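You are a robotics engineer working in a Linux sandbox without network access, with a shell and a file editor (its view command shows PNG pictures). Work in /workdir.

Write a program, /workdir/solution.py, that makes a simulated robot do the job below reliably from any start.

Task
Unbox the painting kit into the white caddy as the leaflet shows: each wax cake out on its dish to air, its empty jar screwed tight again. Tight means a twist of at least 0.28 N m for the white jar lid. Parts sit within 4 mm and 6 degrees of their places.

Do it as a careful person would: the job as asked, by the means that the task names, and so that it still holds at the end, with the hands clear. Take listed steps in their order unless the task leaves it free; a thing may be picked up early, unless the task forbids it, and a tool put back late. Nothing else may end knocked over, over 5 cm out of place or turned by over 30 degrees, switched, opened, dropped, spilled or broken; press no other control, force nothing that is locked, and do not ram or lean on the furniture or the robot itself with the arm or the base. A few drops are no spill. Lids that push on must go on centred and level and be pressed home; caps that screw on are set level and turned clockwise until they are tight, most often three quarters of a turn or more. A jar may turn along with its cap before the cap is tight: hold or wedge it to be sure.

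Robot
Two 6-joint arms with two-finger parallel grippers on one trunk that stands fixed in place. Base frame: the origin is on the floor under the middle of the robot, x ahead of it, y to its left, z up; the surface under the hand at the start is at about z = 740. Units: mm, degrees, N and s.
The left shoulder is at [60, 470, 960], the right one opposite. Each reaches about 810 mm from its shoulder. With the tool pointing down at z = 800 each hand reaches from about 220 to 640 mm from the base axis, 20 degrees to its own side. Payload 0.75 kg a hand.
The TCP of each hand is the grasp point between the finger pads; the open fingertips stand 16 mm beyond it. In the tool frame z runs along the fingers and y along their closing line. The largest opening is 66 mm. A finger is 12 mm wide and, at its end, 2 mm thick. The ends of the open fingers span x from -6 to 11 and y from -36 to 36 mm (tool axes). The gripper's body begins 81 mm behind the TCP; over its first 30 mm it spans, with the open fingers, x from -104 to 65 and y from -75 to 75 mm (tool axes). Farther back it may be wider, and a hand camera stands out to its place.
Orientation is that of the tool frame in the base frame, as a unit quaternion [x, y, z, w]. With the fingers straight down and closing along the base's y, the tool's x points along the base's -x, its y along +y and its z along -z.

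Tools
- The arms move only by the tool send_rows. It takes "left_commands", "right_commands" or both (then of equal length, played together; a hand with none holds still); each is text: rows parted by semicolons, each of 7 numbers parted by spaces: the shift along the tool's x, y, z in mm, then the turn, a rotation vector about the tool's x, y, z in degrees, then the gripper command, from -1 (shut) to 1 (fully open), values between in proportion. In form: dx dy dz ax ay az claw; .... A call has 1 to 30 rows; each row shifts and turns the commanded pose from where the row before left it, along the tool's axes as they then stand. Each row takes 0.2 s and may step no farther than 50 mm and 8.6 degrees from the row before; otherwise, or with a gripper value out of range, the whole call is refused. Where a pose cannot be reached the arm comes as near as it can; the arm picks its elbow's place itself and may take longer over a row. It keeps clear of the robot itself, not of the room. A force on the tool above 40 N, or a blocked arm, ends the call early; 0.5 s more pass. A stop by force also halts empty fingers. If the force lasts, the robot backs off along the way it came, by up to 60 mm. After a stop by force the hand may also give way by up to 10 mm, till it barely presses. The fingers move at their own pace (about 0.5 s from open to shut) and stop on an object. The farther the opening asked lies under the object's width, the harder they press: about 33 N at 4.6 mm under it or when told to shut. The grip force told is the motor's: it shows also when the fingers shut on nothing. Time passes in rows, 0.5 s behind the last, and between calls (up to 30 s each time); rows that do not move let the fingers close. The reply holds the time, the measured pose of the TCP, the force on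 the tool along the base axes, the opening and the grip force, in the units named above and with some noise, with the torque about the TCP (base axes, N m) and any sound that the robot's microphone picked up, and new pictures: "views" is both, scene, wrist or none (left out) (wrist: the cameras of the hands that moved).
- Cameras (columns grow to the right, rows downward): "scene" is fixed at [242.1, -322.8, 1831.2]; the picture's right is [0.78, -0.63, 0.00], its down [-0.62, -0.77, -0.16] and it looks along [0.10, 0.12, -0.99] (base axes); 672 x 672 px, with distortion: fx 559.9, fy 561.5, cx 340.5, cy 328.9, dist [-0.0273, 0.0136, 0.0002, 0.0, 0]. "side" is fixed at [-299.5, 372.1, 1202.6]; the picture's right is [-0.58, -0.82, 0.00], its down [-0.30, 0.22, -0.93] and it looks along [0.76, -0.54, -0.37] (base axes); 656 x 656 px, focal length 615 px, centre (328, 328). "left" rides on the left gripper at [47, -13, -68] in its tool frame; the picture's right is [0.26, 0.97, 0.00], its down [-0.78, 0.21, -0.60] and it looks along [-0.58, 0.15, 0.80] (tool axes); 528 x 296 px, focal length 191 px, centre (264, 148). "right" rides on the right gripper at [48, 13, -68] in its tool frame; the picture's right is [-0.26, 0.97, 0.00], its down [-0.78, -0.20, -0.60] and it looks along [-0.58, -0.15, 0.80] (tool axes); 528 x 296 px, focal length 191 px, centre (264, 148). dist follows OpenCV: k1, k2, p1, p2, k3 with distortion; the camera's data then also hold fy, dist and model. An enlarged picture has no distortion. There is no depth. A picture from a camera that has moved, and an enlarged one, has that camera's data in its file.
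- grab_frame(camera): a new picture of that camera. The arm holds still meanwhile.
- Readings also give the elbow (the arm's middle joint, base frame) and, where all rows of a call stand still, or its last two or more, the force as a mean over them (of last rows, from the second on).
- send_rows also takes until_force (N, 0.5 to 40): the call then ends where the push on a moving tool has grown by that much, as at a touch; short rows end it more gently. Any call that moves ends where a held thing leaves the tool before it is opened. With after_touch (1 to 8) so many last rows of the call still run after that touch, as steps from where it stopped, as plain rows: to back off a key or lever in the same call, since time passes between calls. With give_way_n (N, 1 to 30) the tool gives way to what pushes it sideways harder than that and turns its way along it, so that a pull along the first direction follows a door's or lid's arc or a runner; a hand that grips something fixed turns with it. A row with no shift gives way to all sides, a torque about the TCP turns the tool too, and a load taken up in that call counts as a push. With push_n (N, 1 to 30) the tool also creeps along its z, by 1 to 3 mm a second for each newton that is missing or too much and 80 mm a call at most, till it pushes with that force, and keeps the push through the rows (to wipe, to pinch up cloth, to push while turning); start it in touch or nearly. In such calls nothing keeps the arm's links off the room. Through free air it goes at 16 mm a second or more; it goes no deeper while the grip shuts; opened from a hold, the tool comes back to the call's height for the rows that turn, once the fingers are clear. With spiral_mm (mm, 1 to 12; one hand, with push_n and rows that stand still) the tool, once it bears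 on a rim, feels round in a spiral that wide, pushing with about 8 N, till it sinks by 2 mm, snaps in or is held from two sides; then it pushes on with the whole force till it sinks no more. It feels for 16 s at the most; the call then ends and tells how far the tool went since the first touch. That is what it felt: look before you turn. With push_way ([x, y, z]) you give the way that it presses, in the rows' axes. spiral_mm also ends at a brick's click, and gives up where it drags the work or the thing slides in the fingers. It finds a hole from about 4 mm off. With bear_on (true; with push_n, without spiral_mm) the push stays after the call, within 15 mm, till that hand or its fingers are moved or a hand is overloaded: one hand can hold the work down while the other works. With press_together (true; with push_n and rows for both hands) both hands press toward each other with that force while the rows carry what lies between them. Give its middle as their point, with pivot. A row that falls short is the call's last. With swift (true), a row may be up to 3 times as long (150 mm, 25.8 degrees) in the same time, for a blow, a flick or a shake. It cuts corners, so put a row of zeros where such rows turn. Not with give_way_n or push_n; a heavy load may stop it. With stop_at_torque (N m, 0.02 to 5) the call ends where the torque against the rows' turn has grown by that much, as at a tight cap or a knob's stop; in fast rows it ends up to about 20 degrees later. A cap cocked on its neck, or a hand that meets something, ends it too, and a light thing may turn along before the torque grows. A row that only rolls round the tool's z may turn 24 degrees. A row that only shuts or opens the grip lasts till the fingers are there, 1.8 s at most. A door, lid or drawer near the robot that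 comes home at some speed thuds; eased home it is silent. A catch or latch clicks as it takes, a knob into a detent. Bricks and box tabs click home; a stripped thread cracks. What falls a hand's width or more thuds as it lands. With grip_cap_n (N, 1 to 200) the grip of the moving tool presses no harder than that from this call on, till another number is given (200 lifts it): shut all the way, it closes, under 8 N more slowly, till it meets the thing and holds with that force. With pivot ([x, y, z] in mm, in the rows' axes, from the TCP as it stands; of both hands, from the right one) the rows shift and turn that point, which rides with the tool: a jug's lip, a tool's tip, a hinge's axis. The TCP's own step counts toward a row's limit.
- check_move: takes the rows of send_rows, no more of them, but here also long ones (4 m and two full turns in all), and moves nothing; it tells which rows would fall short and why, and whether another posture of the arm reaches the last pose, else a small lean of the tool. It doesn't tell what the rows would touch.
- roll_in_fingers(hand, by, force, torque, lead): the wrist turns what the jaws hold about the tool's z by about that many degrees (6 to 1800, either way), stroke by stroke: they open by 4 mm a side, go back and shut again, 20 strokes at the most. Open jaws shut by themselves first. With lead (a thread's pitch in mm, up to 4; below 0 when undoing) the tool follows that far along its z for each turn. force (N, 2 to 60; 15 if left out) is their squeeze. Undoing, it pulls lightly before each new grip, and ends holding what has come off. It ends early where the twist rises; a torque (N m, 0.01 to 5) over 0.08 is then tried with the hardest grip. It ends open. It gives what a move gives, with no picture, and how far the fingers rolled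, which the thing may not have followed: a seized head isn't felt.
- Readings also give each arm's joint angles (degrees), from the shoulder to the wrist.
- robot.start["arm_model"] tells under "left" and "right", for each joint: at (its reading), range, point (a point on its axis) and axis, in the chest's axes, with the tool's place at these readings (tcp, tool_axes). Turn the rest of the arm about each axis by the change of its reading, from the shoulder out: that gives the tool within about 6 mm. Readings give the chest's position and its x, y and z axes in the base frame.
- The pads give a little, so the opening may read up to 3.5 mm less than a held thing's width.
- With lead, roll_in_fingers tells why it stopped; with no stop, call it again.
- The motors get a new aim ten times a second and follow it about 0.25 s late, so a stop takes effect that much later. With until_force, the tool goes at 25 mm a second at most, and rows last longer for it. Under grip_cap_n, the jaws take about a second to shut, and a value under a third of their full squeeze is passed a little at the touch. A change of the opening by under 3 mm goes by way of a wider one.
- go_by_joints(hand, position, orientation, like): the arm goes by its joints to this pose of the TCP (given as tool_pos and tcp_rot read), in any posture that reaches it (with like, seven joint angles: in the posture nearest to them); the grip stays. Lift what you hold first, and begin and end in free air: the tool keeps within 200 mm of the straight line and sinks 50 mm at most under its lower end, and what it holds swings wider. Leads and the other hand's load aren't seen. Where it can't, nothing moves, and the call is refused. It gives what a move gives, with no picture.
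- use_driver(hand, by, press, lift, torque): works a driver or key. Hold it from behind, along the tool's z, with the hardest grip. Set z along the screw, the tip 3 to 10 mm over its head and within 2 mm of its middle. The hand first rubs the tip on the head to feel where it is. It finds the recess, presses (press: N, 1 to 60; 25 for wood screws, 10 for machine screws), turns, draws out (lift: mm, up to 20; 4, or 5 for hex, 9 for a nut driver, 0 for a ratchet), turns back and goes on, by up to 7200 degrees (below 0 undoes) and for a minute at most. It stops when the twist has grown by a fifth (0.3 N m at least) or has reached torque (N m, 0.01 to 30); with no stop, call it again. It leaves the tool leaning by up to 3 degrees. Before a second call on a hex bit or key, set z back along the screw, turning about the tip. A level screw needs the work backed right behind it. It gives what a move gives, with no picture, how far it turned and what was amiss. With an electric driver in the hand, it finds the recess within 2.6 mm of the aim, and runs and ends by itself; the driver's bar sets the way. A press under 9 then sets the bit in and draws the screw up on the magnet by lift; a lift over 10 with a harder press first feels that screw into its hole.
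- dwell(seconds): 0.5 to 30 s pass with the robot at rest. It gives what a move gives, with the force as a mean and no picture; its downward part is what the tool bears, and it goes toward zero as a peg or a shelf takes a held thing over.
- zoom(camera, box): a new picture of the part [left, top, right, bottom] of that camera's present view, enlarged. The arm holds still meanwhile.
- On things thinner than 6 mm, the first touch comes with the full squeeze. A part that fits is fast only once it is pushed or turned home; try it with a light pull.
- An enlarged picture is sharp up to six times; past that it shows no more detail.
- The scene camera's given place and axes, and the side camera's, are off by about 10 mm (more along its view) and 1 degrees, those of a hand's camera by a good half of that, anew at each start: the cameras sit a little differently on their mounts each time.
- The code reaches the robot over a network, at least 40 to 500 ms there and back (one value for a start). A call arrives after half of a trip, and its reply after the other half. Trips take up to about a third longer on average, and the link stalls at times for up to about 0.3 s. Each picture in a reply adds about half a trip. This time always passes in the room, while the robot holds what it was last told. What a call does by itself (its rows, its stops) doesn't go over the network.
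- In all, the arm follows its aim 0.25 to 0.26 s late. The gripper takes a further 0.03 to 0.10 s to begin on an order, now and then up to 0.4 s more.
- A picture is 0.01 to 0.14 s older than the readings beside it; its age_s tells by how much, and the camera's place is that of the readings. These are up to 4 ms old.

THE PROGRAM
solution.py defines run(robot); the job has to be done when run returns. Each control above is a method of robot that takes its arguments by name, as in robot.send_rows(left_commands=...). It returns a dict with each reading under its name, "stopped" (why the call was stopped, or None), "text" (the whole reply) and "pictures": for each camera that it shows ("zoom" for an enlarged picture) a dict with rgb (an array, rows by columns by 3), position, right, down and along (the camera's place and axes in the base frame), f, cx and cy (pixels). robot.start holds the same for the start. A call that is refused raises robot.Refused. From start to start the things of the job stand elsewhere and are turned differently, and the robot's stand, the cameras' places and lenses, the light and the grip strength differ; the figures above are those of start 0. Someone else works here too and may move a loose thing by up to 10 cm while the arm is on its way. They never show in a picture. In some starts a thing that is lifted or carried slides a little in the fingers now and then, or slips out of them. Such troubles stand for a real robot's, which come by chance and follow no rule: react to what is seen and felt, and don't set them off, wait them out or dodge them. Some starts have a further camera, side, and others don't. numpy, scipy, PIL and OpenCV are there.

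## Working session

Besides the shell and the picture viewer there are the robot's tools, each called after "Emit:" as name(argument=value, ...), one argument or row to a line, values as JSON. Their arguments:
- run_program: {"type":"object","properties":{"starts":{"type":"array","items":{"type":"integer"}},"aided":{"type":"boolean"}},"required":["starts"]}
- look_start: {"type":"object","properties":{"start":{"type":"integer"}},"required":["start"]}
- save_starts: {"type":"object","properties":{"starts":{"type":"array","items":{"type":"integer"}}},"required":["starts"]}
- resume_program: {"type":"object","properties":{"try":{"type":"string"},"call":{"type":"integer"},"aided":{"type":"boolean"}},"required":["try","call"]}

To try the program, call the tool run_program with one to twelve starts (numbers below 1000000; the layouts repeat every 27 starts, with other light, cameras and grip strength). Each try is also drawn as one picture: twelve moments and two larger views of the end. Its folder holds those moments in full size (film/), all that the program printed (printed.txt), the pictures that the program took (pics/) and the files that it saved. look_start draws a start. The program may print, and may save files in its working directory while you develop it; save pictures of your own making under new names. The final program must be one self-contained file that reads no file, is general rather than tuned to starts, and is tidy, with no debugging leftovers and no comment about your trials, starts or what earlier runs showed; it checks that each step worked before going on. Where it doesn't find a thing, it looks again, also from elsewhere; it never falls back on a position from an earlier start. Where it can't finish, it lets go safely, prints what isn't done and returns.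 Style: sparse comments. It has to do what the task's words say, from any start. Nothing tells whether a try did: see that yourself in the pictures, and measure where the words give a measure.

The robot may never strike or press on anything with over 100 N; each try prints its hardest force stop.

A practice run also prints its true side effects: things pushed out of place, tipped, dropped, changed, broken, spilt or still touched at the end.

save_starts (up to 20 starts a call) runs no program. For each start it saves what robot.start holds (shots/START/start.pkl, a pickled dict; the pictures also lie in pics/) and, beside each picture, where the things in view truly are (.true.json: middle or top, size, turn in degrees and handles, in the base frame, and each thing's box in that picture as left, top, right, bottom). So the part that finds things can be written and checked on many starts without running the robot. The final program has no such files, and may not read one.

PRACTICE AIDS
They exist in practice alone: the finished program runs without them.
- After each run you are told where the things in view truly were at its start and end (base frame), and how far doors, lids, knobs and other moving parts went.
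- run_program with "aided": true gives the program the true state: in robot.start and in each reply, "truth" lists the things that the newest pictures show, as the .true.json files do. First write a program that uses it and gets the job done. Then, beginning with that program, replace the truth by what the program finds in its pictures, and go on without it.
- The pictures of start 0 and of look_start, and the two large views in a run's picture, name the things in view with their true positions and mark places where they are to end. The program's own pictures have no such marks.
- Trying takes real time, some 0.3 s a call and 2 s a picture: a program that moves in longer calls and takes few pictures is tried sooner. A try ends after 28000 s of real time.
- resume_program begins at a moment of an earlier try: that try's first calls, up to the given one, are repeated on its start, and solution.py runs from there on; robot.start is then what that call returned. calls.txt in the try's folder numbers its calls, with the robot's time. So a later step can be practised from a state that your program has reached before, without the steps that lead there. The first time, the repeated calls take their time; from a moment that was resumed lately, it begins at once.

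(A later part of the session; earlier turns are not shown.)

```bash
cd /workdir; cat src/g_things.py src/h_detect.py
```

```text
# ---------------------------------------------------------------- the parts of the kit
# A part's frame starts in its middle, with z up as the part is to stand in the caddy.

BACKGROUND = vec(195, 188, 172)
BEADS = {"pink": vec(125, 45, 70), "blue": vec(30, 45, 100)}
SMOKE, STEEL = vec(135, 130, 118), vec(110, 110, 105)
PLASTIC_HUE = {"pink": 25.0, "blue": 123.0}
TWEEZERS_SHAPE = ((-60, 2.1, 1.2), (-38, 4.1, 2.5), (-25, 5, 2.5), (10, 5, 2.2), (57, 4.5, 1.0))


def flanks(radii, low, high, eye, inner, outer, count):
    """The two outlines of a cone or cylinder that stands along z."""
    half = np.degrees(np.arccos(min(radii[0] / max(norm(eye[:2]), 1e-6), 1)))
    normals = [flat(heading(eye) + s * half) for s in (1, -1)]
    e = join([segment(n * radii[0] + Z * low, n * radii[1] + Z * high, n, inner, outer, count) for n in normals])
    return e if half > 20 else e[:0]


def rounded(e, eye, radius):
    """Moves points from a square edge to where it shows once it is rounded."""
    graze = unit(np.cross(e.t, eye - e.p))
    graze *= np.sign((graze * e.n).sum(1, keepdims=True))
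    e.p = e.p + radius * (np.where(e.tag[:, None] == CREASE, e.n, graze) - np.sqrt(2) * e.n)
    return e


def rim(radius, z, way, eye, inner, outer, count, bevel=0.4, crease=False):
    """What shows of the edge round a cylinder's top (way 1) or bottom (way -1)."""
    e = circle(Z * z, radius, inner, outer, count)
    flank, face = (unit(eye - e.p) * e.n).sum(1) > 0.1, (eye[2] - z) * way > 0
    e.n = unit(e.n + way * Z)
    e.step[flank & face], e.tag[flank & face] = 0, CREASE
    return rounded(e[(flank != face) | (flank & face & crease)], eye, bevel)


def rough(e):
    e.tag[:] = ROUGH
    return e


def filling(radius, heights):
    return np.array([flat(a) * radius + Z * z for z in heights for a in (0, 90, 180, 270)])


class Grip:
    """The tool's pose on a part: leaning by tilt, its fingertips so far beyond a point that lies between them."""

    def __init__(self, point, tilt, beyond, width, cost=0.0, turn=0.0):
        R = about_z(turn) @ about_y(tilt) @ DOWN
        self.pose, self.width, self.cost = Pose(point - R @ (PAD_X, 0, TIP - beyond), R), width, cost


def down_to(drop, tilt):
    """How far leaning fingertips reach when their lower corner is to be so far under a point."""
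    return (drop - 5 * abs(np.sin(np.radians(tilt)))) / np.cos(np.radians(tilt))


class Thing:
    period, yaw, squeeze = 0.0, 0.0, 20
    leans, props = (0.0,), ()
    hue, tolerance, least = 0.0, 15.0, 0.17

    def __init__(self, colour=None):
        self.colour, self.name = colour, " ".join(filter(None, (colour, self.noun)))
        self.pose, self.cov, self.level, self.placed, self.failures = None, None, True, False, 0

    def tint(self, red, blue, light):
        """How much each pixel looks like this part."""
        off = np.abs(wrap(np.degrees(np.arctan2(blue + 0.03, red)) - self.hue))
        return np.clip(2 - off / self.tolerance, 0, 1) * np.clip(np.hypot(red, blue + 0.03) / self.least * 2 - 1, 0, 1)

    def body(self, pose=None):
        return self.solids.moved(pose or self.pose)

    def goals(self, site):
        return [site.poses["caddy"] * Pose(mouth + Z * (self.half - self.sink), about_z(self.yaw)) for mouth in self.mouths]

    def stances(self):
        """Orientations in which it can rest, each with whether that is on a level surface."""
        for lean in self.leans + self.props:
            span = self.period if lean % 180 == 0 else 360.0
            sweep = np.radians(span) * self.solids.half.max() * (abs(np.sin(np.radians(lean))) if lean % 180 else 1)
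            for turn in np.linspace(0, span, int(max(sweep, 2 * span / 360 * self.half * np.pi * (lean == 90)) / 4.2) + 1, endpoint=False):
                yield about_z(turn) @ about_y(lean), lean in self.leans

    def depth(self, R):
        """How far its lowest point lies under its middle."""
        s, down = self.solids, -R[2]
        reach = np.abs(down @ s.axes) * s.half
        reach[s.is_round, :2] = (np.hypot(*reach[s.is_round, :2].T) / 2)[:, None]
        return float((s.centre @ down + reach.sum(1)).max())


class Cake(Thing):
    noun, half, sink, play, squeeze = "wax cake", 5.0, 4.0, 1.2, 5
    grips = [Grip(Z * 2.5, t, down_to(4.8, t), 29, (t / 22) ** 2) for t in (0, 12, -12, 24, -24, 34)]
    solids, core = cylinder(14.5, -5, 5), np.vstack([filling(12, (2,)), filling(9, (0,)) @ about_z(45)])

    def __init__(self, colour):
        super().__init__(colour)
        self.hue, self.mouths = {"pink": 5.0, "blue": 141.0}[colour], [DISH[colour]]

    def outline(self, eye):
        c = WAX[self.colour]
        up = np.sign(eye[2])
        return join([flanks((14.5, 14.5), -4, 4, eye, c, HUE, 2), rim(14.5, 5 * up, up, eye, c, HUE, 36, 1.0, True),
                     rough(rim(14.4, -5 * up, -up, eye, 0.6 * c, BACKGROUND, 28, 1.0))])


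class Jar(Thing):
    noun, half, sink, play, mouths = "jar", 15.5, 8.0, 0.4, WELLS
    grips = [Grip(Z * 9.5, t, 7, 43, (t / 30) ** 2) for t in (0, 12, -12, 24, -24, 36, -36, 48, -48, 58, -58)]
    leans, props = (0.0, 82.5, 180.0), (20.0,)
    solids, core = cylinder(21.5, 3.5, 15.5) + cylinder(19, -15.5, 3.5), np.vstack([filling(14, (13,)), filling(6, (11,))])

    def tint(self, red, blue, light):
        return np.clip(2 - np.hypot(red - 0.01, blue + 0.05) / 0.11, 0, 1) * np.clip((light - 4.2) / 0.3, 0, 1)

    def outline(self, eye):
        lid = join([flanks((21.3, 21.3), 4, 15, eye, WHITE, None, 3), rim(21.5, 15.5, 1, eye, WHITE, None, 44, crease=True),
                    rim(21.3, 3.5, -1, eye, WHITE, None, 36, crease=True)])
        glass = flanks((19, 19), -15, 3, eye, SMOKE, BACKGROUND, 5) + rim(19.3, -15.5, -1, eye, SMOKE, BACKGROUND, 32)
        return lid + rough(glass)[~cylinder(25, 3.5, 15.5).hides(glass.p, eye, 0)]


class Tray(Thing):
    noun, half, sink, play, mouths, period, yaw = "lilac tray", 8.0, 5.0, 0.5, BEDS, 180.0, 90.0
    grips = [Grip(vec(x, 0, 4), t, down_to(5.5, t), 48, (t / 30) ** 2 + (x / 14) ** 2) for t in (0, 15, -15, 30, -30) for x in (0, 20, -20)]
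    grips += [Grip(vec(0, y, 4), t, down_to(5.5, t), 2.4, 8 + (t / 30) ** 2) for t in (0, 25, -25) for y in (22.8, -22.8)]
    hue, tolerance, least = 58.0, 14.0, 0.15
    solids, core = open_box(44, 24, 2.4, -8, -4, 8), np.mgrid[-36:37:18, -15:16:15, 0:1].reshape(3, -1).T

    def tint(self, red, blue, light):
        return super().tint(red, blue, light) * np.clip((light - 4.3) / 0.3, 0, 1)

    def outline(self, eye):
        parts = []
        for out, along, reach, half in sides((44, 24)):
            def line(inset, z, n, inner, outer, tag=0, gap=4.0):
                middle, ends = out * (reach - inset) + Z * z, along * (half - 2)
                return segment(middle - ends, middle + ends, unit(n), inner, outer, int(2 * half / gap), tag)

            if unit(eye - out * reach) @ out > 0.15:
                parts += [rounded(line(0, 8, out + Z, LILAC, 0.75 * LILAC, CREASE), eye, 0.6),
                          rounded(line(0, -8, out - Z, 0.6 * LILAC, BACKGROUND, ROUGH), eye, 2.0)]
            else:
                parts += [rounded(line(0, 8, out + Z, LILAC, HUE), eye, 0.6), line(1.8, 7.8, out + Z, 0.65 * LILAC, LILAC, gap=8.0)]
        return join(parts)


class Tube(Thing):
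    noun, half, sink, play = "tube", 27.0, 25.0, 0.45
    grips = [Grip(Z * 20, t, 7, 25, (t / 35) ** 2) for t in (0, 12, -12, 24, -24, 36, -36, 48, -48, 60, -60)]
    leans = (0.0, 90.0, 180.0)
    solids, core = cylinder(12.5, -27, 27), np.vstack([filling(9, (24, 21)), filling(5, (22,)), filling(4, (-8,))])

    def __init__(self, colour):
        super().__init__(colour)
        self.hue, self.mouths = PLASTIC_HUE[colour], [TUBE_HOLE[colour]]

    def outline(self, eye):
        c, b = PLASTIC[self.colour], BEADS[self.colour]
        cap = join([flanks((12.4, 12.4), 16, 27, eye, c, HUE, 4), rim(12.5, 27, 1, eye, c, HUE, 32, 0.8, True),
                    rim(12.3, 16.4, -1, eye, c, None, 20)[:None if eye[2] > 16 else 0]])
        beads = flanks((11, 11), -25, 12, eye, b, BACKGROUND, 9) + rim(11, -25.5, -1, eye, b, BACKGROUND, 16)
        return cap + rough(beads)[~cylinder(14.5, 16, 27).hides(beads.p, eye, 0)]


class Pen(Thing):
    noun, half, sink, play = "pen", 60.0, 35.0, 0.5
    grips = [Grip(Z * 12, t, 7, 10, (t < 0) * 4) for t in (45, 52, 60, 68, -52, -60, -68)]
    leans = (90.0,)
    solids = cylinder(6.4, -46, -7.5) + cylinder(5.5, -7.5, 60) + cylinder(3, -53, -46) + cylinder(1.2, -60, -53)
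    core = filling(1.5, (-48, 0, 14, 28, 42, 54))

    def __init__(self, colour):
        super().__init__(colour)
        self.hue, self.mouths = PLASTIC_HUE[colour], [PEN_HOLE[colour]]

    def outline(self, eye):
        c = PLASTIC[self.colour]
        e = join([flanks((4.8, 4.8), -6, 58, eye, c, HUE, 16), flanks((1.8, 5), -53, -46, eye, c, HUE, 3),
                  flanks((6.1, 6.1), -42, -10, eye, WHITE, None, 7), rim(4.7, 59.6, 1, eye, c, HUE, 14, 1.0)])
        for z, way in ((-7.2, -1), (-44.3, 1)):
            joint = circle(Z * z, 5.1, c, WHITE, 14)
            joint = joint[(unit(eye - joint.p) * joint.n).sum(1) > 0.45]
            joint.n[:] = way * Z
            e = e + joint
        return e


class Tweezers(Thing):
    noun, half, sink, play, mouths, period = "tweezers", 60.0, 35.0, 0.5, [SLOT], 180.0
    grips = [Grip(Z * 8, t, 7, 10, (t < 0) * 4) for t in (45, 52, 60, 68, -52, -60, -68)]
    leans = (90.0,)
    solids = box((-2.5, 2.5), (-5, 5), (-38, 60)) + box((-2, 2), (-3.2, 3.2), (-60, -38))
    core = filling(1.0, (-32, -15, 0, 15, 30, 45, 55))

    def tint(self, red, blue, light):
        return np.clip(2 - np.hypot(red - 0.01, blue + 0.05) / 0.08, 0, 1) * np.clip((5.15 - light) / 0.15, 0, 1)

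    def outline(self, eye):
        face, parts = np.sign(eye[0]), []
        for s in (1, -1):
            for (z0, y0, x0), (z1, y1, x1), count in zip(TWEEZERS_SHAPE, TWEEZERS_SHAPE[1:], (6, 3, 8, 10)):
                side = -face if s * eye[1] > 5 else face
                parts.append(segment((side * x0, s * y0, z0), (side * x1, s * y1, z1), s * Y, STEEL, None, count))
        end = -face if eye[2] > 60 else face
        return join(parts + [segment((face * 2.5, -4, -38), (face * 2.5, 4, -38), -Z, STEEL, WHITE, 8),
                             segment((end, -3, 60), (end, 3, 60), Z, STEEL, None, 4)])


# ---------------------------------------------------------------- finding the parts in a picture

ZONE = np.mgrid[-225:226:2.5, -480:481:2.5, BOARD:BOARD + 1].reshape(3, -1).T


def without_spin(thing, R, cov):
    if not thing.period:
        keep = np.eye(3) - np.outer(R[:, 2], R[:, 2])
        cov[3:, 3:] = keep @ cov[3:, 3:] @ keep + 1e-3 * np.eye(3)
    return cov


def spread_of(thing, R, shift, height, lean, turn):
    """Covariance of a nudge of a part's pose."""
    return without_spin(thing, R, np.diag(vec(shift, shift, height, lean, lean, turn) ** 2))


class Sighting:
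    """A part's pose as fitted to a view, from a start and a prior; quality is near 1 for a perfect match."""

    def __init__(self, thing, view, around, start, cov, reach, level=False, prior=None):
        prior = prior or start
        scale = view.scale(start.p)
        first = float(np.clip(reach * scale, 3, 16))
        pose, around = start, around.near(start.p, thing.half + 110)
        for reaches in ((first, 0.7 * first + 0.6, 0.4 * first + 1), (0.25 * first + 1.5, 2)):
            e = thing.outline(pose.inv()(view.pose.p))
            sight = ~around.hides(pose(e.p), view.pose.p, 1.2)
            fit = fit_edges(lambda x: [(view, e.moved(prior.nudged(x)), None, sight)], pose.minus(prior), cov, reaches, np.zeros(6))
            pose = prior.nudged(fit.x)
        core = pose(thing.core)
        uv = view.project(core)
        shown = view.open_at(uv) & ~around.hides(core, view.pose.p, 1.2)
        self.tint = view.sample(uv, view.tint(thing))[shown].mean() if shown.any() else 0.0
        self.shown = fit.seen.mean()
        weight = np.where(fit.tags == ROUGH, 0.35, 1.0)
        self.share = weight @ fit.found / (weight @ (0.1 + 0.9 * fit.seen) + 1.5)
        self.quality = self.share * min(0.2 + 1.3 * self.tint, 1.0)
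        self.pose, self.cov, self.level, self.fit = pose, fit.cov, level, fit


class Finder:
    """Looks for parts in one view, round a point of interest."""

    def __init__(self, view, site, point):
        self.view, self.around, self.floors = view, site.solids(), site.solids()
        self.rack, known_edges = RACK_TOP.moved(site.poses["right carton"]), site.edges(view)
        blur = max(1.2 * view.scale(point), 1.0)
        level = np.log(cv2.GaussianBlur(view.img, (0, 0), blur) + 10)
        self.slopes = [cv2.Sobel(level, -1, dx, 1 - dx) * np.float32(blur * 0.31) for dx in (1, 0)]
        self.mask = (view.hidden > 0.5).astype(np.uint8)
        for a, b in zip(*(view.project(known_edges.p + s * known_edges.t).round().astype(int).tolist() for s in (-3.5, 3.5))):
            cv2.line(self.mask, a, b, 1, int(2 * blur) + 1)
        self.sharp = np.sqrt(sum((s ** 2).sum(2) for s in self.slopes)) > 0.14

    def add(self, thing):
        """Takes a part as found, so that its outline is not mistaken for another."""
        body = thing.body()
        self.around = self.around + body
        if isinstance(thing, Tray):
            self.floors, body = self.floors + body[:int(thing.level)], body[1:]
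        for k in range(len(body.half)):
            hull = cv2.convexHull(self.view.project(body[k:k + 1].skin(8)).round().clip(-5000, 5000).astype(np.int32))
            cv2.fillConvexPoly(self.mask, hull, 1)
            cv2.polylines(self.mask, [hull], True, 1, 5)

    def resting(self, thing, xy, R):
        points = np.c_[np.atleast_2d(xy)[:, :2], np.zeros(len(np.atleast_2d(xy)))]
        points[:, 2] = (self.floors + self.rack[:int(thing.half > 50)]).top(points, 4) + thing.depth(R)
        return points

    def candidates(self, thing, places, count):
        """The resting poses at these places whose outlines match best."""
        view, tint, found = self.view, self.view.tint(thing), []
        size = int(40 * view.scale(places.mean(0))) + 1
        busy = cv2.blur((self.sharp & (self.mask == 0)).astype(np.float32), (size, size))
        near = cv2.dilate(tint * (1 - self.mask), np.ones((size // 2 + 1,) * 2))
        uv = view.project(self.resting(thing, places, next(thing.stances())[0]))
        places = places[view.inside(uv) & (view.sample(uv, near) > 0.7) & (view.sample(uv, busy) > 0.05)]
        cells = places[:, :2] // (0.1 * (view.pose.p[2] - BOARD) + 15)
        for cell in np.unique(cells, axis=0):
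            floor = self.resting(thing, places[(cells == cell).all(1)], np.eye(3)) - Z * thing.half
            for R, level in thing.stances():
                points = floor + Z * thing.depth(R)
                colour = view.sample(view.project(points[:, None] + thing.core @ R.T), tint).mean(1)
                points, colour = points[colour > 0.45], colour[colour > 0.45]
                if len(points):
                    score = self.outline_match(thing, points, R) * np.minimum(colour + 0.2, 1)
                    found += [(score[k], Pose(points[k], R), level) for k in np.argsort(-score)[:2] if score[k] > 0.2]
        best = []
        for _, pose, level in sorted(found, key=lambda f: -f[0]):
            rivals = [b for b, _ in best if norm(b.p - pose.p) < 25]
            if len(rivals) < 3 and all(angle(b.R[:, 2], pose.R[:, 2]) > 15 or norm(b.p - pose.p) > 8 for b in rivals):
                best.append((pose, level))
                if len(best) == count:
                    break
        return best

    def outline_match(self, thing, points, R):
        view, middle = self.view, Pose(points.mean(0), R)
        e = thing.outline(middle.inv()(view.pose.p))[::2]
        _, t, n = image_normals(view, e.moved(middle))
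        uv = view.project(points[:, None] + e.p @ R.T)
        gx, gy = (view.sample(uv, s) for s in self.slopes)
        step, sideways = (gx * d[:, :1] + gy * d[:, 1:] for d in (n, t))
        size = np.linalg.norm(e.step, axis=1)
        strength = np.where(size > 0, (step * unit(e.step)).sum(2), np.linalg.norm(step, axis=2)) - 0.7 * np.linalg.norm(sideways, axis=2)
        match = np.clip(strength / np.maximum(0.45 * size, 0.2), 0, 1)
        return np.where(view.sample(uv, self.mask) > 0, 0.25, match).mean(1)

    def sight(self, thing, pose, level, reach=4.0):
        """The best fit near a resting pose: level if that will do, else leaning."""
        view, around = self.view, self.around
        first = Sighting(thing, view, around, pose, spread_of(thing, pose.R, 6, 0.3, 0.3, 10), reach, level)
        if level and not 0.2 < first.quality < 0.8:
            return first
        starts = [first.pose] + [first.pose.nudged(np.r_[0, 0, 4, 17 * flat(a)]) for a in range(0, 360, 60) if level and thing.leans[0] == 0]
        loose = max((Sighting(thing, view, around, s, spread_of(thing, s.R, 8, 5, 12, 12), reach) for s in starts), key=lambda s: s.quality)
        loose.quality -= 0.1
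        return self.seat(thing, loose) if not level or loose.quality > first.quality + 0.05 else first

    def seat(self, thing, sighting):
        """Slides a leaning part along the line of sight till it rests on something."""
        ray, skin = unit(sighting.pose.p - self.view.pose.p), sighting.pose(thing.solids.skin(6))
        around, slides = self.around.near(sighting.pose.p, thing.half + 60), np.arange(-12, 12.1, 0.5)
        doubt = np.sqrt(ray @ sighting.cov[:3, :3] @ ray)
        gaps = vec(*[around.distance(skin + s * ray).min() for s in slides])
        sighting.pose = sighting.pose.shifted(ray * slides[((slides / doubt) ** 2 + np.minimum((gaps / 1.5) ** 2, 9)).argmin()])
        return sighting

    def find(self, thing, places, count=4):
        """Sightings of a part at distinct places, the best first."""
        best, found, skin = [], [self.sight(thing, *c) for c in self.candidates(thing, places, count)], thing.solids.skin(4)
        for s in found:
            s.quality -= min(0.8 * (self.around.distance(s.pose(skin)) < -1.1).mean(), 0.25)
        for s in sorted(found, key=lambda s: -s.quality):
            if all(norm(s.pose.p - b.pose.p) > 25 for b in best):
                best.append(s)
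        return best

    def search(self, thing):
        """As find, over the whole table; long parts are first looked for on their rack."""
        found = self.find(thing, ZONE[self.rack.top(ZONE) > 0], 6) if thing.half > 50 else []
        return found if found and found[0].quality > 0.6 else self.find(thing, ZONE, 10)
```

```bash
cd /workdir; cat src/i_plan.py src/j_survey.py src/k_handling.py
```

```text
# ---------------------------------------------------------------- choosing an arm, a grip and a way

NEVER = 1e6
STAND = box((-300, 165), (-600, 600), (0, 835))
CAMERA_SIGHT = vec(-0.58, 0, 0.81)


@functools.lru_cache(maxsize=None)
def hand_shape(side, width):
    """Points on the hand, and the room that each is to be given."""
    points = []
    for s in (1, -1):
        for back in (0, 2.5, 5, 8, 11, 15, 19, 24, 29, 35, 42, 50, 58, 66):
            near_in, near_out, far_in, far_out = finger_section(s, width, back)
            points += [np.linspace(near_in, far_in, 4), np.linspace(near_out, far_out, 5)]
    body = box((-33, 25), (-75, 75), (-110, -81)) + box((42, 68), (-13 * side - 12, -13 * side + 12), (-96, -68))
    body += box((-35, 35), (-40, 40), (-200, -110)) + box((-23, 23), (-21, 21), (-16, 16)).moved(Pose((-83.5, 0, -130), about_y(-25)))
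    points = np.vstack(points + [body.skin(14)])
    return points, np.clip(0.1 * (4 - points[:, 2]), 0, 7)


def aligned(thing, pose, grip, tool):
    """The tool's pose for this grip on a part at this pose, spun to lie nearest to the given tool."""
    spin = heading(pose.R.T @ tool.R[:, 1]) - heading(grip.R[:, 1])
    if thing.period:
        spin = thing.period * round(spin / thing.period)
    return pose * Pose(R=about_z(spin)) * grip


def way_in(tool):
    """Upward, in the plane of the fingers."""
    return unit(Z - tool.R[:, 1] * tool.R[2, 1])


class Stop:
    """A tool pose at which a part is taken or left, with the opening of the fingers there."""

    def __init__(self, tool, opening, cost):
        self.tool, self.opening, self.cost = tool, opening, cost


class Transfer:
    def __init__(self, thing, arm, grip, pick, goal, drop, final):
        self.thing, self.arm, self.grip, self.pick, self.goal, self.drop, self.final = thing, arm, grip, pick, goal, drop, final
        self.cost = grip.cost + pick.cost + drop.cost


class Planner:
    def __init__(self, rig, things):
        self.rig, self.things, self.foreign = rig, things, None

    def obstacles(self, *without):
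        bodies = [t.body() for t in self.things if t.pose is not None and t not in without]
        return sum(bodies, self.rig.site.solids() + STAND.moved(self.rig.from_base))

    def intrusion(self, points):
        """How deep points reach into the room over unknown things that stand round the board."""
        cells = (points[:, :2] + FIELD) / FOREIGN_CELL
        depth = ndimage.map_coordinates(self.foreign, cells.T, order=1, mode="nearest") + 12
        return float(np.minimum(depth, TABLE + 150 - points[:, 2]).max(initial=0))

    def posture_cost(self, arm, tool):
        q = arm.joints_for(tool, exact=False)
        if q is None or (q < Q_LOW + 7).any() or (q > Q_HIGH - 7).any() or q[2] < 38 or q[4] < 14 or abs(q[3]) > 120:
            return NEVER
        strain = vec(70 - q[2], 32 - q[4], abs(q[5]) - 145, abs(q[3]) - 20, angle(tool.R @ CAMERA_SIGHT, -Z) - 25) / (16, 9, 12, 50, 22)
        return float((np.maximum(strain, 0) ** 2).sum())

    def room_cost(self, arm, thing, pose, tool, width, obstacles):
        """The best opening of the fingers at this pose, and the cost of how narrow things are there."""
        obstacles, best = obstacles.near(tool((0, 0, -70)), 190), (NEVER, OPEN)
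        for spare, extra in ((12, 0), (8, 0.6), (5, 2.5)):
            points, room = hand_shape(arm.side, min(width + spare, OPEN))
            points = tool(points)
            rising = [points + way_in(tool) * h for h in (0, 12, 28)]
            gap = min((obstacles.distance(p) - room).min() for p in rising)
            if gap > 0.3 and min((thing.body(pose).distance(p) - 0.3 * room).min() for p in rising) > 0.5:
                cost = extra + 0.5 * max(4.5 - gap, 0) ** 2 + 0.5 * self.intrusion(points)
                best = min(best, (cost, min(width + spare, OPEN)))
            if gap > 2.5 or gap < -4:
                break
        hidden = obstacles.hides([pose.p + Z * thing.depth(pose.R)], tool((47, 0, -68)) + 30 * Z)[0]
        return best[0] + 6 * hidden, best[1]

    def stop(self, arm, thing, pose, grip, obstacles, limit=NEVER):
        """The best way for an arm to have this grip on a part at this pose, or None."""
        if not thing.period:
            pose = Pose(pose.p, about_z(heading(pose.R[:, 2])) @ about_y(angle(pose.R[:, 2], Z)))
        tools = [pose * Pose(R=about_z(spin)) * grip.pose for spin in np.arange(0, 360, thing.period or 10)]
        tools = [t for t in tools if t.R[2, 2] < -0.3 and abs(t.R[2, 1]) < 0.42]
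        costs = [self.posture_cost(arm, t) + 12 * t.R[2, 1] ** 2 for t in tools]
        best = None
        for k in np.argsort(costs):
            if costs[k] >= limit:
                break
            if self.posture_cost(arm, tools[k].shifted(way_in(tools[k]) * hover_height(thing, pose, tools[k]))) < NEVER:
                cost, opening = self.room_cost(arm, thing, pose, tools[k], grip.width, obstacles)
                if costs[k] + cost < limit:
                    limit, best = costs[k] + cost, Stop(tools[k], opening, costs[k] + cost)
        return best

    def picks(self, thing, pose, obstacles):
        found = [(arm, grip, self.stop(arm, thing, pose, grip, obstacles, 60)) for arm in self.rig.arms.values() for grip in thing.grips]
        return [f for f in found if f[2]]

    def best(self, thing, picks, goals, obstacles, final, drops):
        """The cheapest transfer by one of these picks to one of these poses; drops keeps what has been worked out."""
        best = None
        for arm, grip, pick in sorted(picks, key=lambda p: p[1].cost + p[2].cost):
            for goal in goals:
                if best is None or grip.cost + pick.cost < best.cost:
                    if (arm, grip, goal) not in drops:
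                        drops[arm, grip, goal] = self.stop(arm, thing, goal, grip, obstacles, 60)
                    drop = drops[arm, grip, goal]
                    if drop and (best is None or grip.cost + pick.cost + drop.cost < best.cost):
                        best = Transfer(thing, arm, grip, pick, goal, drop, final)
        return best

    def free_spots(self, thing, obstacles, middle):
        """Poses at which a part can be set down with room round it, on the board's front strip or in the cartons."""
        site, R = self.rig.site, about_z(thing.yaw) @ about_y(thing.leans[0])
        spots = [site.poses["caddy"]((-137, y, BOARD)) for y in range(-120, 121, 30)]
        if not middle:
            spots += [site.poses[side + " carton"]((x, y, FLOOR)) for side in SIDE for x in (-85, -20, 45, 90) for y in (-50, 0, 50)]
        poses = [Pose(p + Z * thing.depth(R), R) for p in spots]
        skin = thing.solids.skin(8)
        tall = obstacles[obstacles.centre[:, 2] + obstacles.half.min(1) > FLOOR + 1]
        return [p for p in poses if tall.distance(p(skin)).min() > 14]

    def lift_way(self, thing, obstacles):
        """The direction in which a part comes up most freely, and how deep it would still cut into something."""
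        skin, near = thing.pose(thing.solids.skin(5)), obstacles.near(thing.pose.p, thing.half + 70)
        start = min(near.distance(skin).min(), 0)
        ways = [Z] + [unit(Z + slope * flat(a)) for slope in (0.4, 0.9) for a in range(0, 360, 45)]
        cuts = [max(start - min(near.distance(skin + h * way).min() for h in (3, 6, 10, 16, 24)), 0) for way in ways]
        k = int(np.argmin([max(c, 0.4) + 2 * (1 - w[2]) for c, w in zip(cuts, ways)]))
        return ways[k], cuts[k]

    def free_goals(self, thing):
        others = [t for t in self.things if t is not thing and t.pose is not None]
        skin = thing.solids.skin(6)
        return [g for g in thing.goals(self.rig.site)
                if all(t.body().distance(g(skin) + h * Z).min() > 0 for t in others for h in (0, 12, 30))]

    def toward_goal(self, thing, obstacles):
        """The next transfer that takes a part to its place: straight there, or to where another grip can take over."""
        goals, drops = self.free_goals(thing), {}
        if not goals or self.lift_way(thing, obstacles)[1] > 1.5:
            return None
        picks = self.picks(thing, thing.pose, obstacles)
        best = self.best(thing, picks, goals, obstacles, True, drops)
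        cost = best.cost if best else NEVER
        if picks and cost > 11:
            for spot in self.free_spots(thing, obstacles, True) or self.free_spots(thing, obstacles, False):
                first = self.best(thing, picks, [spot], obstacles, False, drops)
                if first and first.cost + 6 < cost:
                    second = self.best(thing, self.picks(thing, spot, obstacles), goals, obstacles, True, drops)
                    if second and first.cost + second.cost + 6 < cost:
                        best, cost = first, first.cost + second.cost + 6
        if best:
            best.total = cost
        return best

    def aside(self, thing, clear_of):
        """A transfer that takes a part out of the way of a point."""
        obstacles = self.obstacles(thing)
        if self.lift_way(thing, obstacles)[1] > 2.5:
            return None
        spots = [s for s in self.free_spots(thing, obstacles, False) if norm(s.p - clear_of) > 90 and abs(s.p[1]) > 80]
        return self.best(thing, self.picks(thing, thing.pose, obstacles), spots, obstacles, False, {})

    def next_transfer(self, thing):
        best = self.toward_goal(thing, self.obstacles(thing))
        if best and best.total < 30:
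            return best
        points = [thing.pose.p] + [g.p for g in thing.goals(self.rig.site)]
        loose = [(t.body().distance(points).min(), k) for k, t in enumerate(self.things) if t is not thing and t.pose and not t.placed]
        for gap, k in sorted(loose):
            if gap < thing.solids.half[:, :2].max() + 22:
                move = self.aside(self.things[k], thing.pose.p)
                if move and (best is None or move.cost + 12 < best.total):
                    return move
        return best

    def route(self, arm, goal):
        """Joint angles from where the arm is to the goal, raised in between as far as it takes to keep clear."""
        points = hand_shape(arm.side, round(max(arm.width, arm.opening)))[0][::5]
        if arm.load:
            points = np.vstack([points, arm.hold(arm.load.solids.skin(12))])
        obstacles, best = self.obstacles(arm.load), (NEVER, None)
        for lift in (0, 4, 8, 14, 22, 32):
            count = int(np.abs((goal - arm.q) / (4.5, 4.5, 5, 7, 7, 7)).max() * 1.15 + lift / 2) + 3
            share, edge = np.linspace(0, 1, count + 1), min(lift / 2.5 / count, 0.4) + 1e-9
            path = arm.q + np.outer(smooth((share - 0.6 * edge) / (1 - 1.2 * edge)), goal - arm.q)
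            path[:, 1] -= lift * smooth(np.minimum(share, 1 - share) / edge)
            tools = [arm.true_pose(q) for q in path]
            clouds = np.array([t(points) for t in tools])
            gaps = vec(*[min(obstacles.near(t.p, 260).distance(c).min(), 30 - self.intrusion(c)) for t, c in zip(tools, clouds)])
            wanted = np.minimum(*[gaps[k] + 0.3 * np.linalg.norm(clouds - clouds[k], axis=2).max(1) for k in (0, -1)]).clip(None, 28)
            lack = (wanted - gaps).max() if path[:, 1].min() > Q_LOW[1] + 2 else NEVER
            if lack < best[0] - 1:
                best = lack, path[1:]
            if lack < 4:
                break
        return list(best[1])


def smooth(share):
    t = np.clip(share, 0, 1)
    return 0.3 * t + 0.7 * (3 - 2 * t) * t * t


def hover_height(thing, pose, tool):
    """How far over a grip the fingertips are well clear of the part."""
    return float(max(pose.p[2] + thing.depth(-pose.R) - tool((PAD_X, 0, TIP))[2], 6) + 24)


# ---------------------------------------------------------------- keeping track of where everything is

FOREIGN_CELL = 4.0


def misplacement(thing, pose, goal):
    """How far a part is from a goal: sideways, in height, and in angle."""
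    turn = abs(wrap(heading(goal.R.T @ pose.R[:, 0]), thing.period)) if thing.period else 0.0
    at = Z * (thing.sink - thing.half)
    return vec(norm((pose(at) - goal(at))[:2]), abs(pose.p[2] - goal.p[2]), max(angle(pose.R[:, 2], Z), turn))


class Inventory:
    def __init__(self, rig):
        self.rig, self.overhead = rig, Overhead(rig)
        self.things = [Cake("pink"), Cake("blue"), Jar(), Jar(), Tray(), Tray(), Tube("pink"), Tube("blue"),
                       Pen("pink"), Pen("blue"), Tweezers()]
        self.planner = Planner(rig, self.things)

    def note(self, thing, sighting):
        thing.pose, thing.cov, thing.level = sighting.pose, sighting.cov, sighting.level

    def look(self, arm):
        """A view of the hand's camera, placed by the fixtures."""
        bodies = [t.body(arm.pose * arm.hold if t is arm.load else None) for t in self.things if t.pose is not None]
        self.rig.site.clutter = sum(bodies, Solids())
        return arm.look()

    def finder(self, view, point, *without):
        finder = Finder(view, self.rig.site, point)
        for thing in self.things:
            if thing.pose is not None and thing not in without and norm(thing.pose.p - point) < norm(view.pose.p - point) + 100:
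                finder.add(thing)
        return finder

    def recheck(self, thing, view, doubt=1.5):
        """Fits a part where it is believed to be."""
        slack = (doubt, 0.5, 0.5, 1.5 * doubt) if thing.level else (1.5 * doubt, 2.5, 5, 4)
        cov = spread_of(thing, thing.pose.R, *slack)
        return Sighting(thing, view, self.planner.obstacles(thing), thing.pose, cov, 2 * doubt, thing.level)

    def seek(self, thing, view, reach):
        """The best fit of a part within reach of where it is believed to be."""
        best = self.recheck(thing, view)
        if best.quality > 0.75 and thing.level:
            return best
        finder, axis = self.finder(view, thing.pose.p, thing), thing.pose.R[:, 2]
        best.quality -= 0.1 * (not thing.level)
        lean = min(thing.leans, key=lambda a: abs(a - angle(axis, Z)))
        R = swing(axis, about_z(heading(axis)) @ about_y(lean) @ Z) @ thing.pose.R
        found = [best, finder.sight(thing, Pose(finder.resting(thing, thing.pose.p, R)[0], R), True, 6)]
        if not thing.level:
            found.append(finder.sight(thing, thing.pose, False, 6))
        if max(s.quality for s in found) < 0.65:
            found += finder.find(thing, ZONE[np.linalg.norm((ZONE - thing.pose.p)[:, :2], axis=1) < reach], 6)
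        return max(found, key=lambda s: s.quality + 0.03 * (s is best))

    def track_fixtures(self, view):
        site = self.rig.site
        for name in ("caddy", "left carton", "right carton"):
            pose = site.poses[name]
            e = site.edges(view, [name]).moved(pose.inv())

            def fit_from(start, reaches):
                return fit_edges(lambda x: [(view, e.moved(pose * planar(*x)), None, True)], start, vec(30, 30, 8), reaches)

            fit = max((fit_from(np.zeros(3), r) for r in ((3, 2, 2), (14, 8, 4, 2, 2))), key=lambda f: f.count)
            if fit.share < 0.6:
                starts = np.mgrid[-96:97:16, -96:97:16, 0:1].reshape(3, -1).T
                fit = fit_from(max((fit_from(s, (16, 6)) for s in starts), key=lambda f: f.count).x, (16, 12, 8, 4, 2, 2))
            if fit.share > 0.5 and norm(fit.x * (1, 1, 3)) > 0.8:
                site.poses[name] = pose * planar(*fit.x)

    def survey(self):
        """Finds every part in the view from above; both arms are to be parked."""
        view = self.overhead.mosaic()
        if self.planner.foreign is None:
            self.overhead.refine(view)
        self.track_fixtures(view)
        for thing in self.things:
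            if thing.pose is not None:
                sighting = self.recheck(thing, view)
                if sighting.quality < 0.5 and sighting.shown > 0.3 or norm(sighting.pose.p - thing.pose.p) > 3:
                    thing.pose, thing.placed = None, False
        finder = self.finder(view, DECK * Z)
        for kind in (Tray, Pen, Tube, Cake, Tweezers, Jar):
            found = {}
            for thing in self.things:
                if isinstance(thing, kind) and thing.pose is None:
                    if thing.name not in found:
                        found[thing.name] = finder.search(thing)
                    if found[thing.name] and found[thing.name][0].quality > 0.55:
                        self.note(thing, found[thing.name].pop(0))
                        finder.add(thing)
        self.planner.foreign = self.foreign_map(view, finder.around)

    def foreign_map(self, view, known):
        """For each spot round the board, how deep it lies within things that are neither the table nor the kit."""
        grid = np.mgrid[-FIELD[0]:FIELD[0]:FOREIGN_CELL, -FIELD[1]:FIELD[1]:FOREIGN_CELL, TABLE:TABLE + 1].transpose(1, 2, 3, 0)[:, :, 0]
        uv = view.project(grid)
        light = np.log(cv2.GaussianBlur(view.img.mean(2), (0, 0), 1.2) + 10)
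        sharp = cv2.blur((np.hypot(*np.gradient(light)) > 0.022).astype(np.float32), (9, 9))
        odd = (view.sample(uv, sharp) > 0.2) & (grid[..., 0] > -200) & (view.sample(uv, cv2.blur(view.hidden, (25, 25))) == 0)
        odd[odd] = ~known[known.half[:, 2] < 65].hides(grid[odd] + 3 * Z, view.pose.p, -9)
        labels = ndimage.label(ndimage.binary_dilation(odd, iterations=2))[0]
        odd &= np.bincount(labels.ravel())[labels] > 150
        return FOREIGN_CELL * (ndimage.distance_transform_edt(ndimage.distance_transform_edt(~odd) < 16) - 16)


# ---------------------------------------------------------------- picking up and setting down

class Replan(Trouble):
    """Things are not quite as the plan took them to be."""


def parked(arm):
    return inverse(arm.side, Pose((50, 200 * arm.side, 980), about_z(-90 * arm.side) @ DOWN))


def joint_line(arm, goal):
    return [arm.q + (goal - arm.q) * share for share in eased(np.abs(goal - arm.q).max() / 5)]


class Handler:
    def __init__(self, rig, stock):
        self.rig, self.stock, self.planner, self.active = rig, stock, stock.planner, None

    def travel(self, arm, q):
        if q is None or not arm.follow(self.planner.route(arm, q)):
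            raise Trouble("the %s arm was stopped on its way" % arm.name)

    def park(self):
        if self.active:
            self.travel(self.active, parked(self.active))
            self.active = None

    def use(self, arm):
        if self.active is not arm:
            self.park()
            self.active = arm
        for attempt in range(3):
            if arm.known:
                return
            self.calibrate(arm, attempt)
        if not arm.known:
            raise Trouble("the %s hand's camera does not show the caddy" % arm.name)

    def within_reach(self, arm, tool):
        """Joint angles for a tool pose, drawn toward the shoulder as far as need be."""
        inward = unit((self.rig.from_base(shoulder(arm.side)) - tool.p) * (1, 1, 0))
        return next(q for q in (arm.joints_for(tool.shifted(15 * k * inward)) for k in range(30)) if q is not None and q[2] > 45)

    def calibrate(self, arm, attempt):
        s = arm.side
        self.travel(arm, self.within_reach(arm, Pose((-70 + 20 * attempt, (60 + 25 * attempt) * s, 960), about_z(-30 * s) @ DOWN)))
        views = []
        for opening in (40, OPEN):
            arm.grip(opening)
            views.append((arm.picture((144, 70, 384, 204)), arm.width))
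        if not arm.learn_mount(views):
            return
        view = self.stock.look(arm)
        if view.fixed:
            arm.gain = arm.gain * self.rig.site.colour_gain([view])
            self.travel(arm, self.within_reach(arm, Pose((-110, 120 * s, 890), about_z(-80 * s) @ about_y(10) @ DOWN)))
            self.stock.look(arm)

    def move(self, arm, target, step=12.0):
        if not arm.move(target, step):
            raise Trouble("the %s hand was stopped" % arm.name)

    def holds(self, arm, width):
        return max(width - 4.5, 0.4 * width) < arm.width < width + 3.5

    def pick(self, move):
        arm, thing, grip, tool = move.arm, move.thing, move.grip, move.pick.tool
        self.use(arm)
        arm.opening = move.pick.opening
        planned = thing.pose
        self.travel(arm, arm.joints_for(tool.shifted(way_in(tool) * hover_height(thing, planned, tool))))
        for stage in range(2):
            self.examine(arm, thing, 100 if stage == 0 else 10)
            if norm(thing.pose.p - planned.p) > 3 or angle(thing.pose.R[:, 2], planned.R[:, 2]) > 4 or (
                    thing.period and angle(thing.pose.R[:, 0] * np.sign(thing.pose.R[:, 0] @ planned.R[:, 0]), planned.R[:, 0]) > 4):
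                raise Replan("the %s is not where it was thought to be" % thing.name)
            tool = aligned(thing, thing.pose, grip.pose, tool)
            if stage == 0:
                over = tool.shifted(way_in(tool) * (hover_height(thing, planned, tool) - 21))
                self.move(arm, over)
                arm.settle(over, (1.0, 3.0, 1.5), PAD_POINT, 3)
                self.move(arm, tool, 5)
            arm.settle(tool, (0.8, 1.0, 1.5), PAD_POINT, 3)
        arm.grip(0, thing.squeeze)
        if not self.holds(arm, grip.width):
            arm.grip(move.pick.opening)
            raise Trouble("the fingers missed the %s" % thing.name)
        arm.load, arm.hold = thing, centred(thing, arm.pose.inv() * thing.pose, grip)
        arm.held_width, thing.placed = arm.width, False
        way = self.planner.lift_way(thing, self.planner.obstacles(thing))[0]
        self.move(arm, arm.pose.shifted(way * 30), 7)

    def examine(self, arm, thing, reach):
        sighting = self.stock.seek(thing, self.stock.look(arm), reach)
        if sighting.quality < 0.45:
            thing.pose = None
            raise Trouble("the %s is not to be seen" % thing.name)
        self.stock.note(thing, sighting)

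    def check_hold(self, arm):
        """Looks how the part sits in the fingers, and at the same time where the hand is."""
        thing = arm.load
        view = self.stock.look(arm)
        if arm.width < arm.held_width - max(0.25 * arm.held_width, 1.0):
            raise Trouble("the %s slipped out of the fingers" % thing.name)
        tool, around = view.tool, self.planner.obstacles(thing)
        pose = tool * arm.hold
        axes = np.kron(np.eye(2), tool.R)

        def fit(start, doubt):
            cov = axes @ np.diag(vec(doubt, 0.25, doubt, 0.7, 1.5 * doubt, 0.7) ** 2) @ axes.T
            return Sighting(thing, view, around, start, without_spin(thing, start.R, cov), 2 * doubt)

        best = fit(pose, 1.5)
        if best.quality < 0.6:
            starts = [pose.nudged(axes @ vec(x, 0, z, 0, a, 0)) for x, z, a in SLIDES]
            other = max((fit(s, 3) for s in starts), key=lambda s: s.quality)
            best = other if other.quality > best.quality + 0.15 else best
        if best.quality > 0.4:
            arm.hold = tool.inv() * best.pose
        return best

    def place(self, move):
        arm, thing, goal = move.arm, move.thing, move.goal
        sink = thing.sink if move.final else 0.0
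        down = -goal.R[2] * thing.depth(goal.R)

        def tool_at(height):
            return aligned(thing, goal.shifted(Z * height), arm.hold.inv(), move.drop.tool)

        def trim(height, within):
            return arm.settle(tool_at(height), (within, 1.5, 0.8), arm.hold(down))

        self.travel(arm, arm.joints_for(tool_at(sink + 24)))
        self.check_hold(arm)
        if move.final:
            for attempt in range(3):
                self.move(arm, tool_at(sink + 4), 7)
                for _ in range(3):
                    trim(sink + 4, thing.play)
                    before = arm.pose * arm.hold
                    self.check_hold(arm)
                    if norm(((arm.pose * arm.hold)(down) - before(down))[:2]) < 1.2:
                        break
                trim(sink + 3, thing.play)
                if self.lower(arm, tool_at, sink, thing):
                    break
            else:
                raise Trouble("the %s does not go into its place" % thing.name)
        else:
            self.move(arm, tool_at(6), 7)
            trim(5, 1.5)
            self.check_hold(arm)
            self.move(arm, tool_at(0), 3)
            arm.settle(tool_at(0), (2, 0.8, 1.5), arm.hold(down), 2)
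        self.release(arm, move.drop.opening, goal)
        sighting = self.stock.seek(thing, self.stock.look(arm), 40)
        self.stock.note(thing, sighting)
        thing.placed = move.final and sighting.quality > 0.4 and (misplacement(thing, thing.pose, goal) < (3, 2.5, 4)).all()

    def lower(self, arm, tool_at, sink, thing):
        """Lets the part down into its place; tells whether it went in."""
        tips = tool_at(0)(hand_shape(arm.side, round(arm.width))[0])[:, 2].min()
        last = max(0.3, thing.mouths[0][2] + 0.8 - tips)
        for height in sorted({max(sink - 5, last), max(sink - 14, last), last}, reverse=True):
            if not arm.move(tool_at(height), 2.5, free=False):
                return False
            if arm.pose.p[2] - tool_at(height).p[2] > 1.5:
                arm.follow([arm.joints_for(tool_at(height - 2))], free=False)
            if arm.pose.p[2] - tool_at(height).p[2] > 2.8:
                return False
        return True

    def release(self, arm, opening, pose):
        thing = arm.load
        arm.grip(opening)
        arm.load, thing.pose, thing.level = None, aligned(thing, pose, Pose(), arm.pose * arm.hold), True
        self.move(arm, arm.pose.shifted(way_in(arm.pose) * hover_height(thing, pose, arm.pose)), 8)

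    def transfer(self, move):
        self.pick(move)
        self.place(move)


PAD_POINT = (PAD_X, 0, TIP - 5)
SLIDES = [(x, z, a) for x, z in ((0, 0), (5, 0), (-5, 0), (0, 5), (0, -4)) for a in (0, 12, -12)]


def centred(thing, hold, grip):
    """A part's pose in the tool frame once the fingers have squared it up."""
    meant = aligned(thing, Pose(), grip.pose, hold.inv()).inv()
    turn = swing(hold.R @ meant.R[1], Y)
    return Pose((hold.p[0], meant.p[1], hold.p[2]), turn @ hold.R)
```

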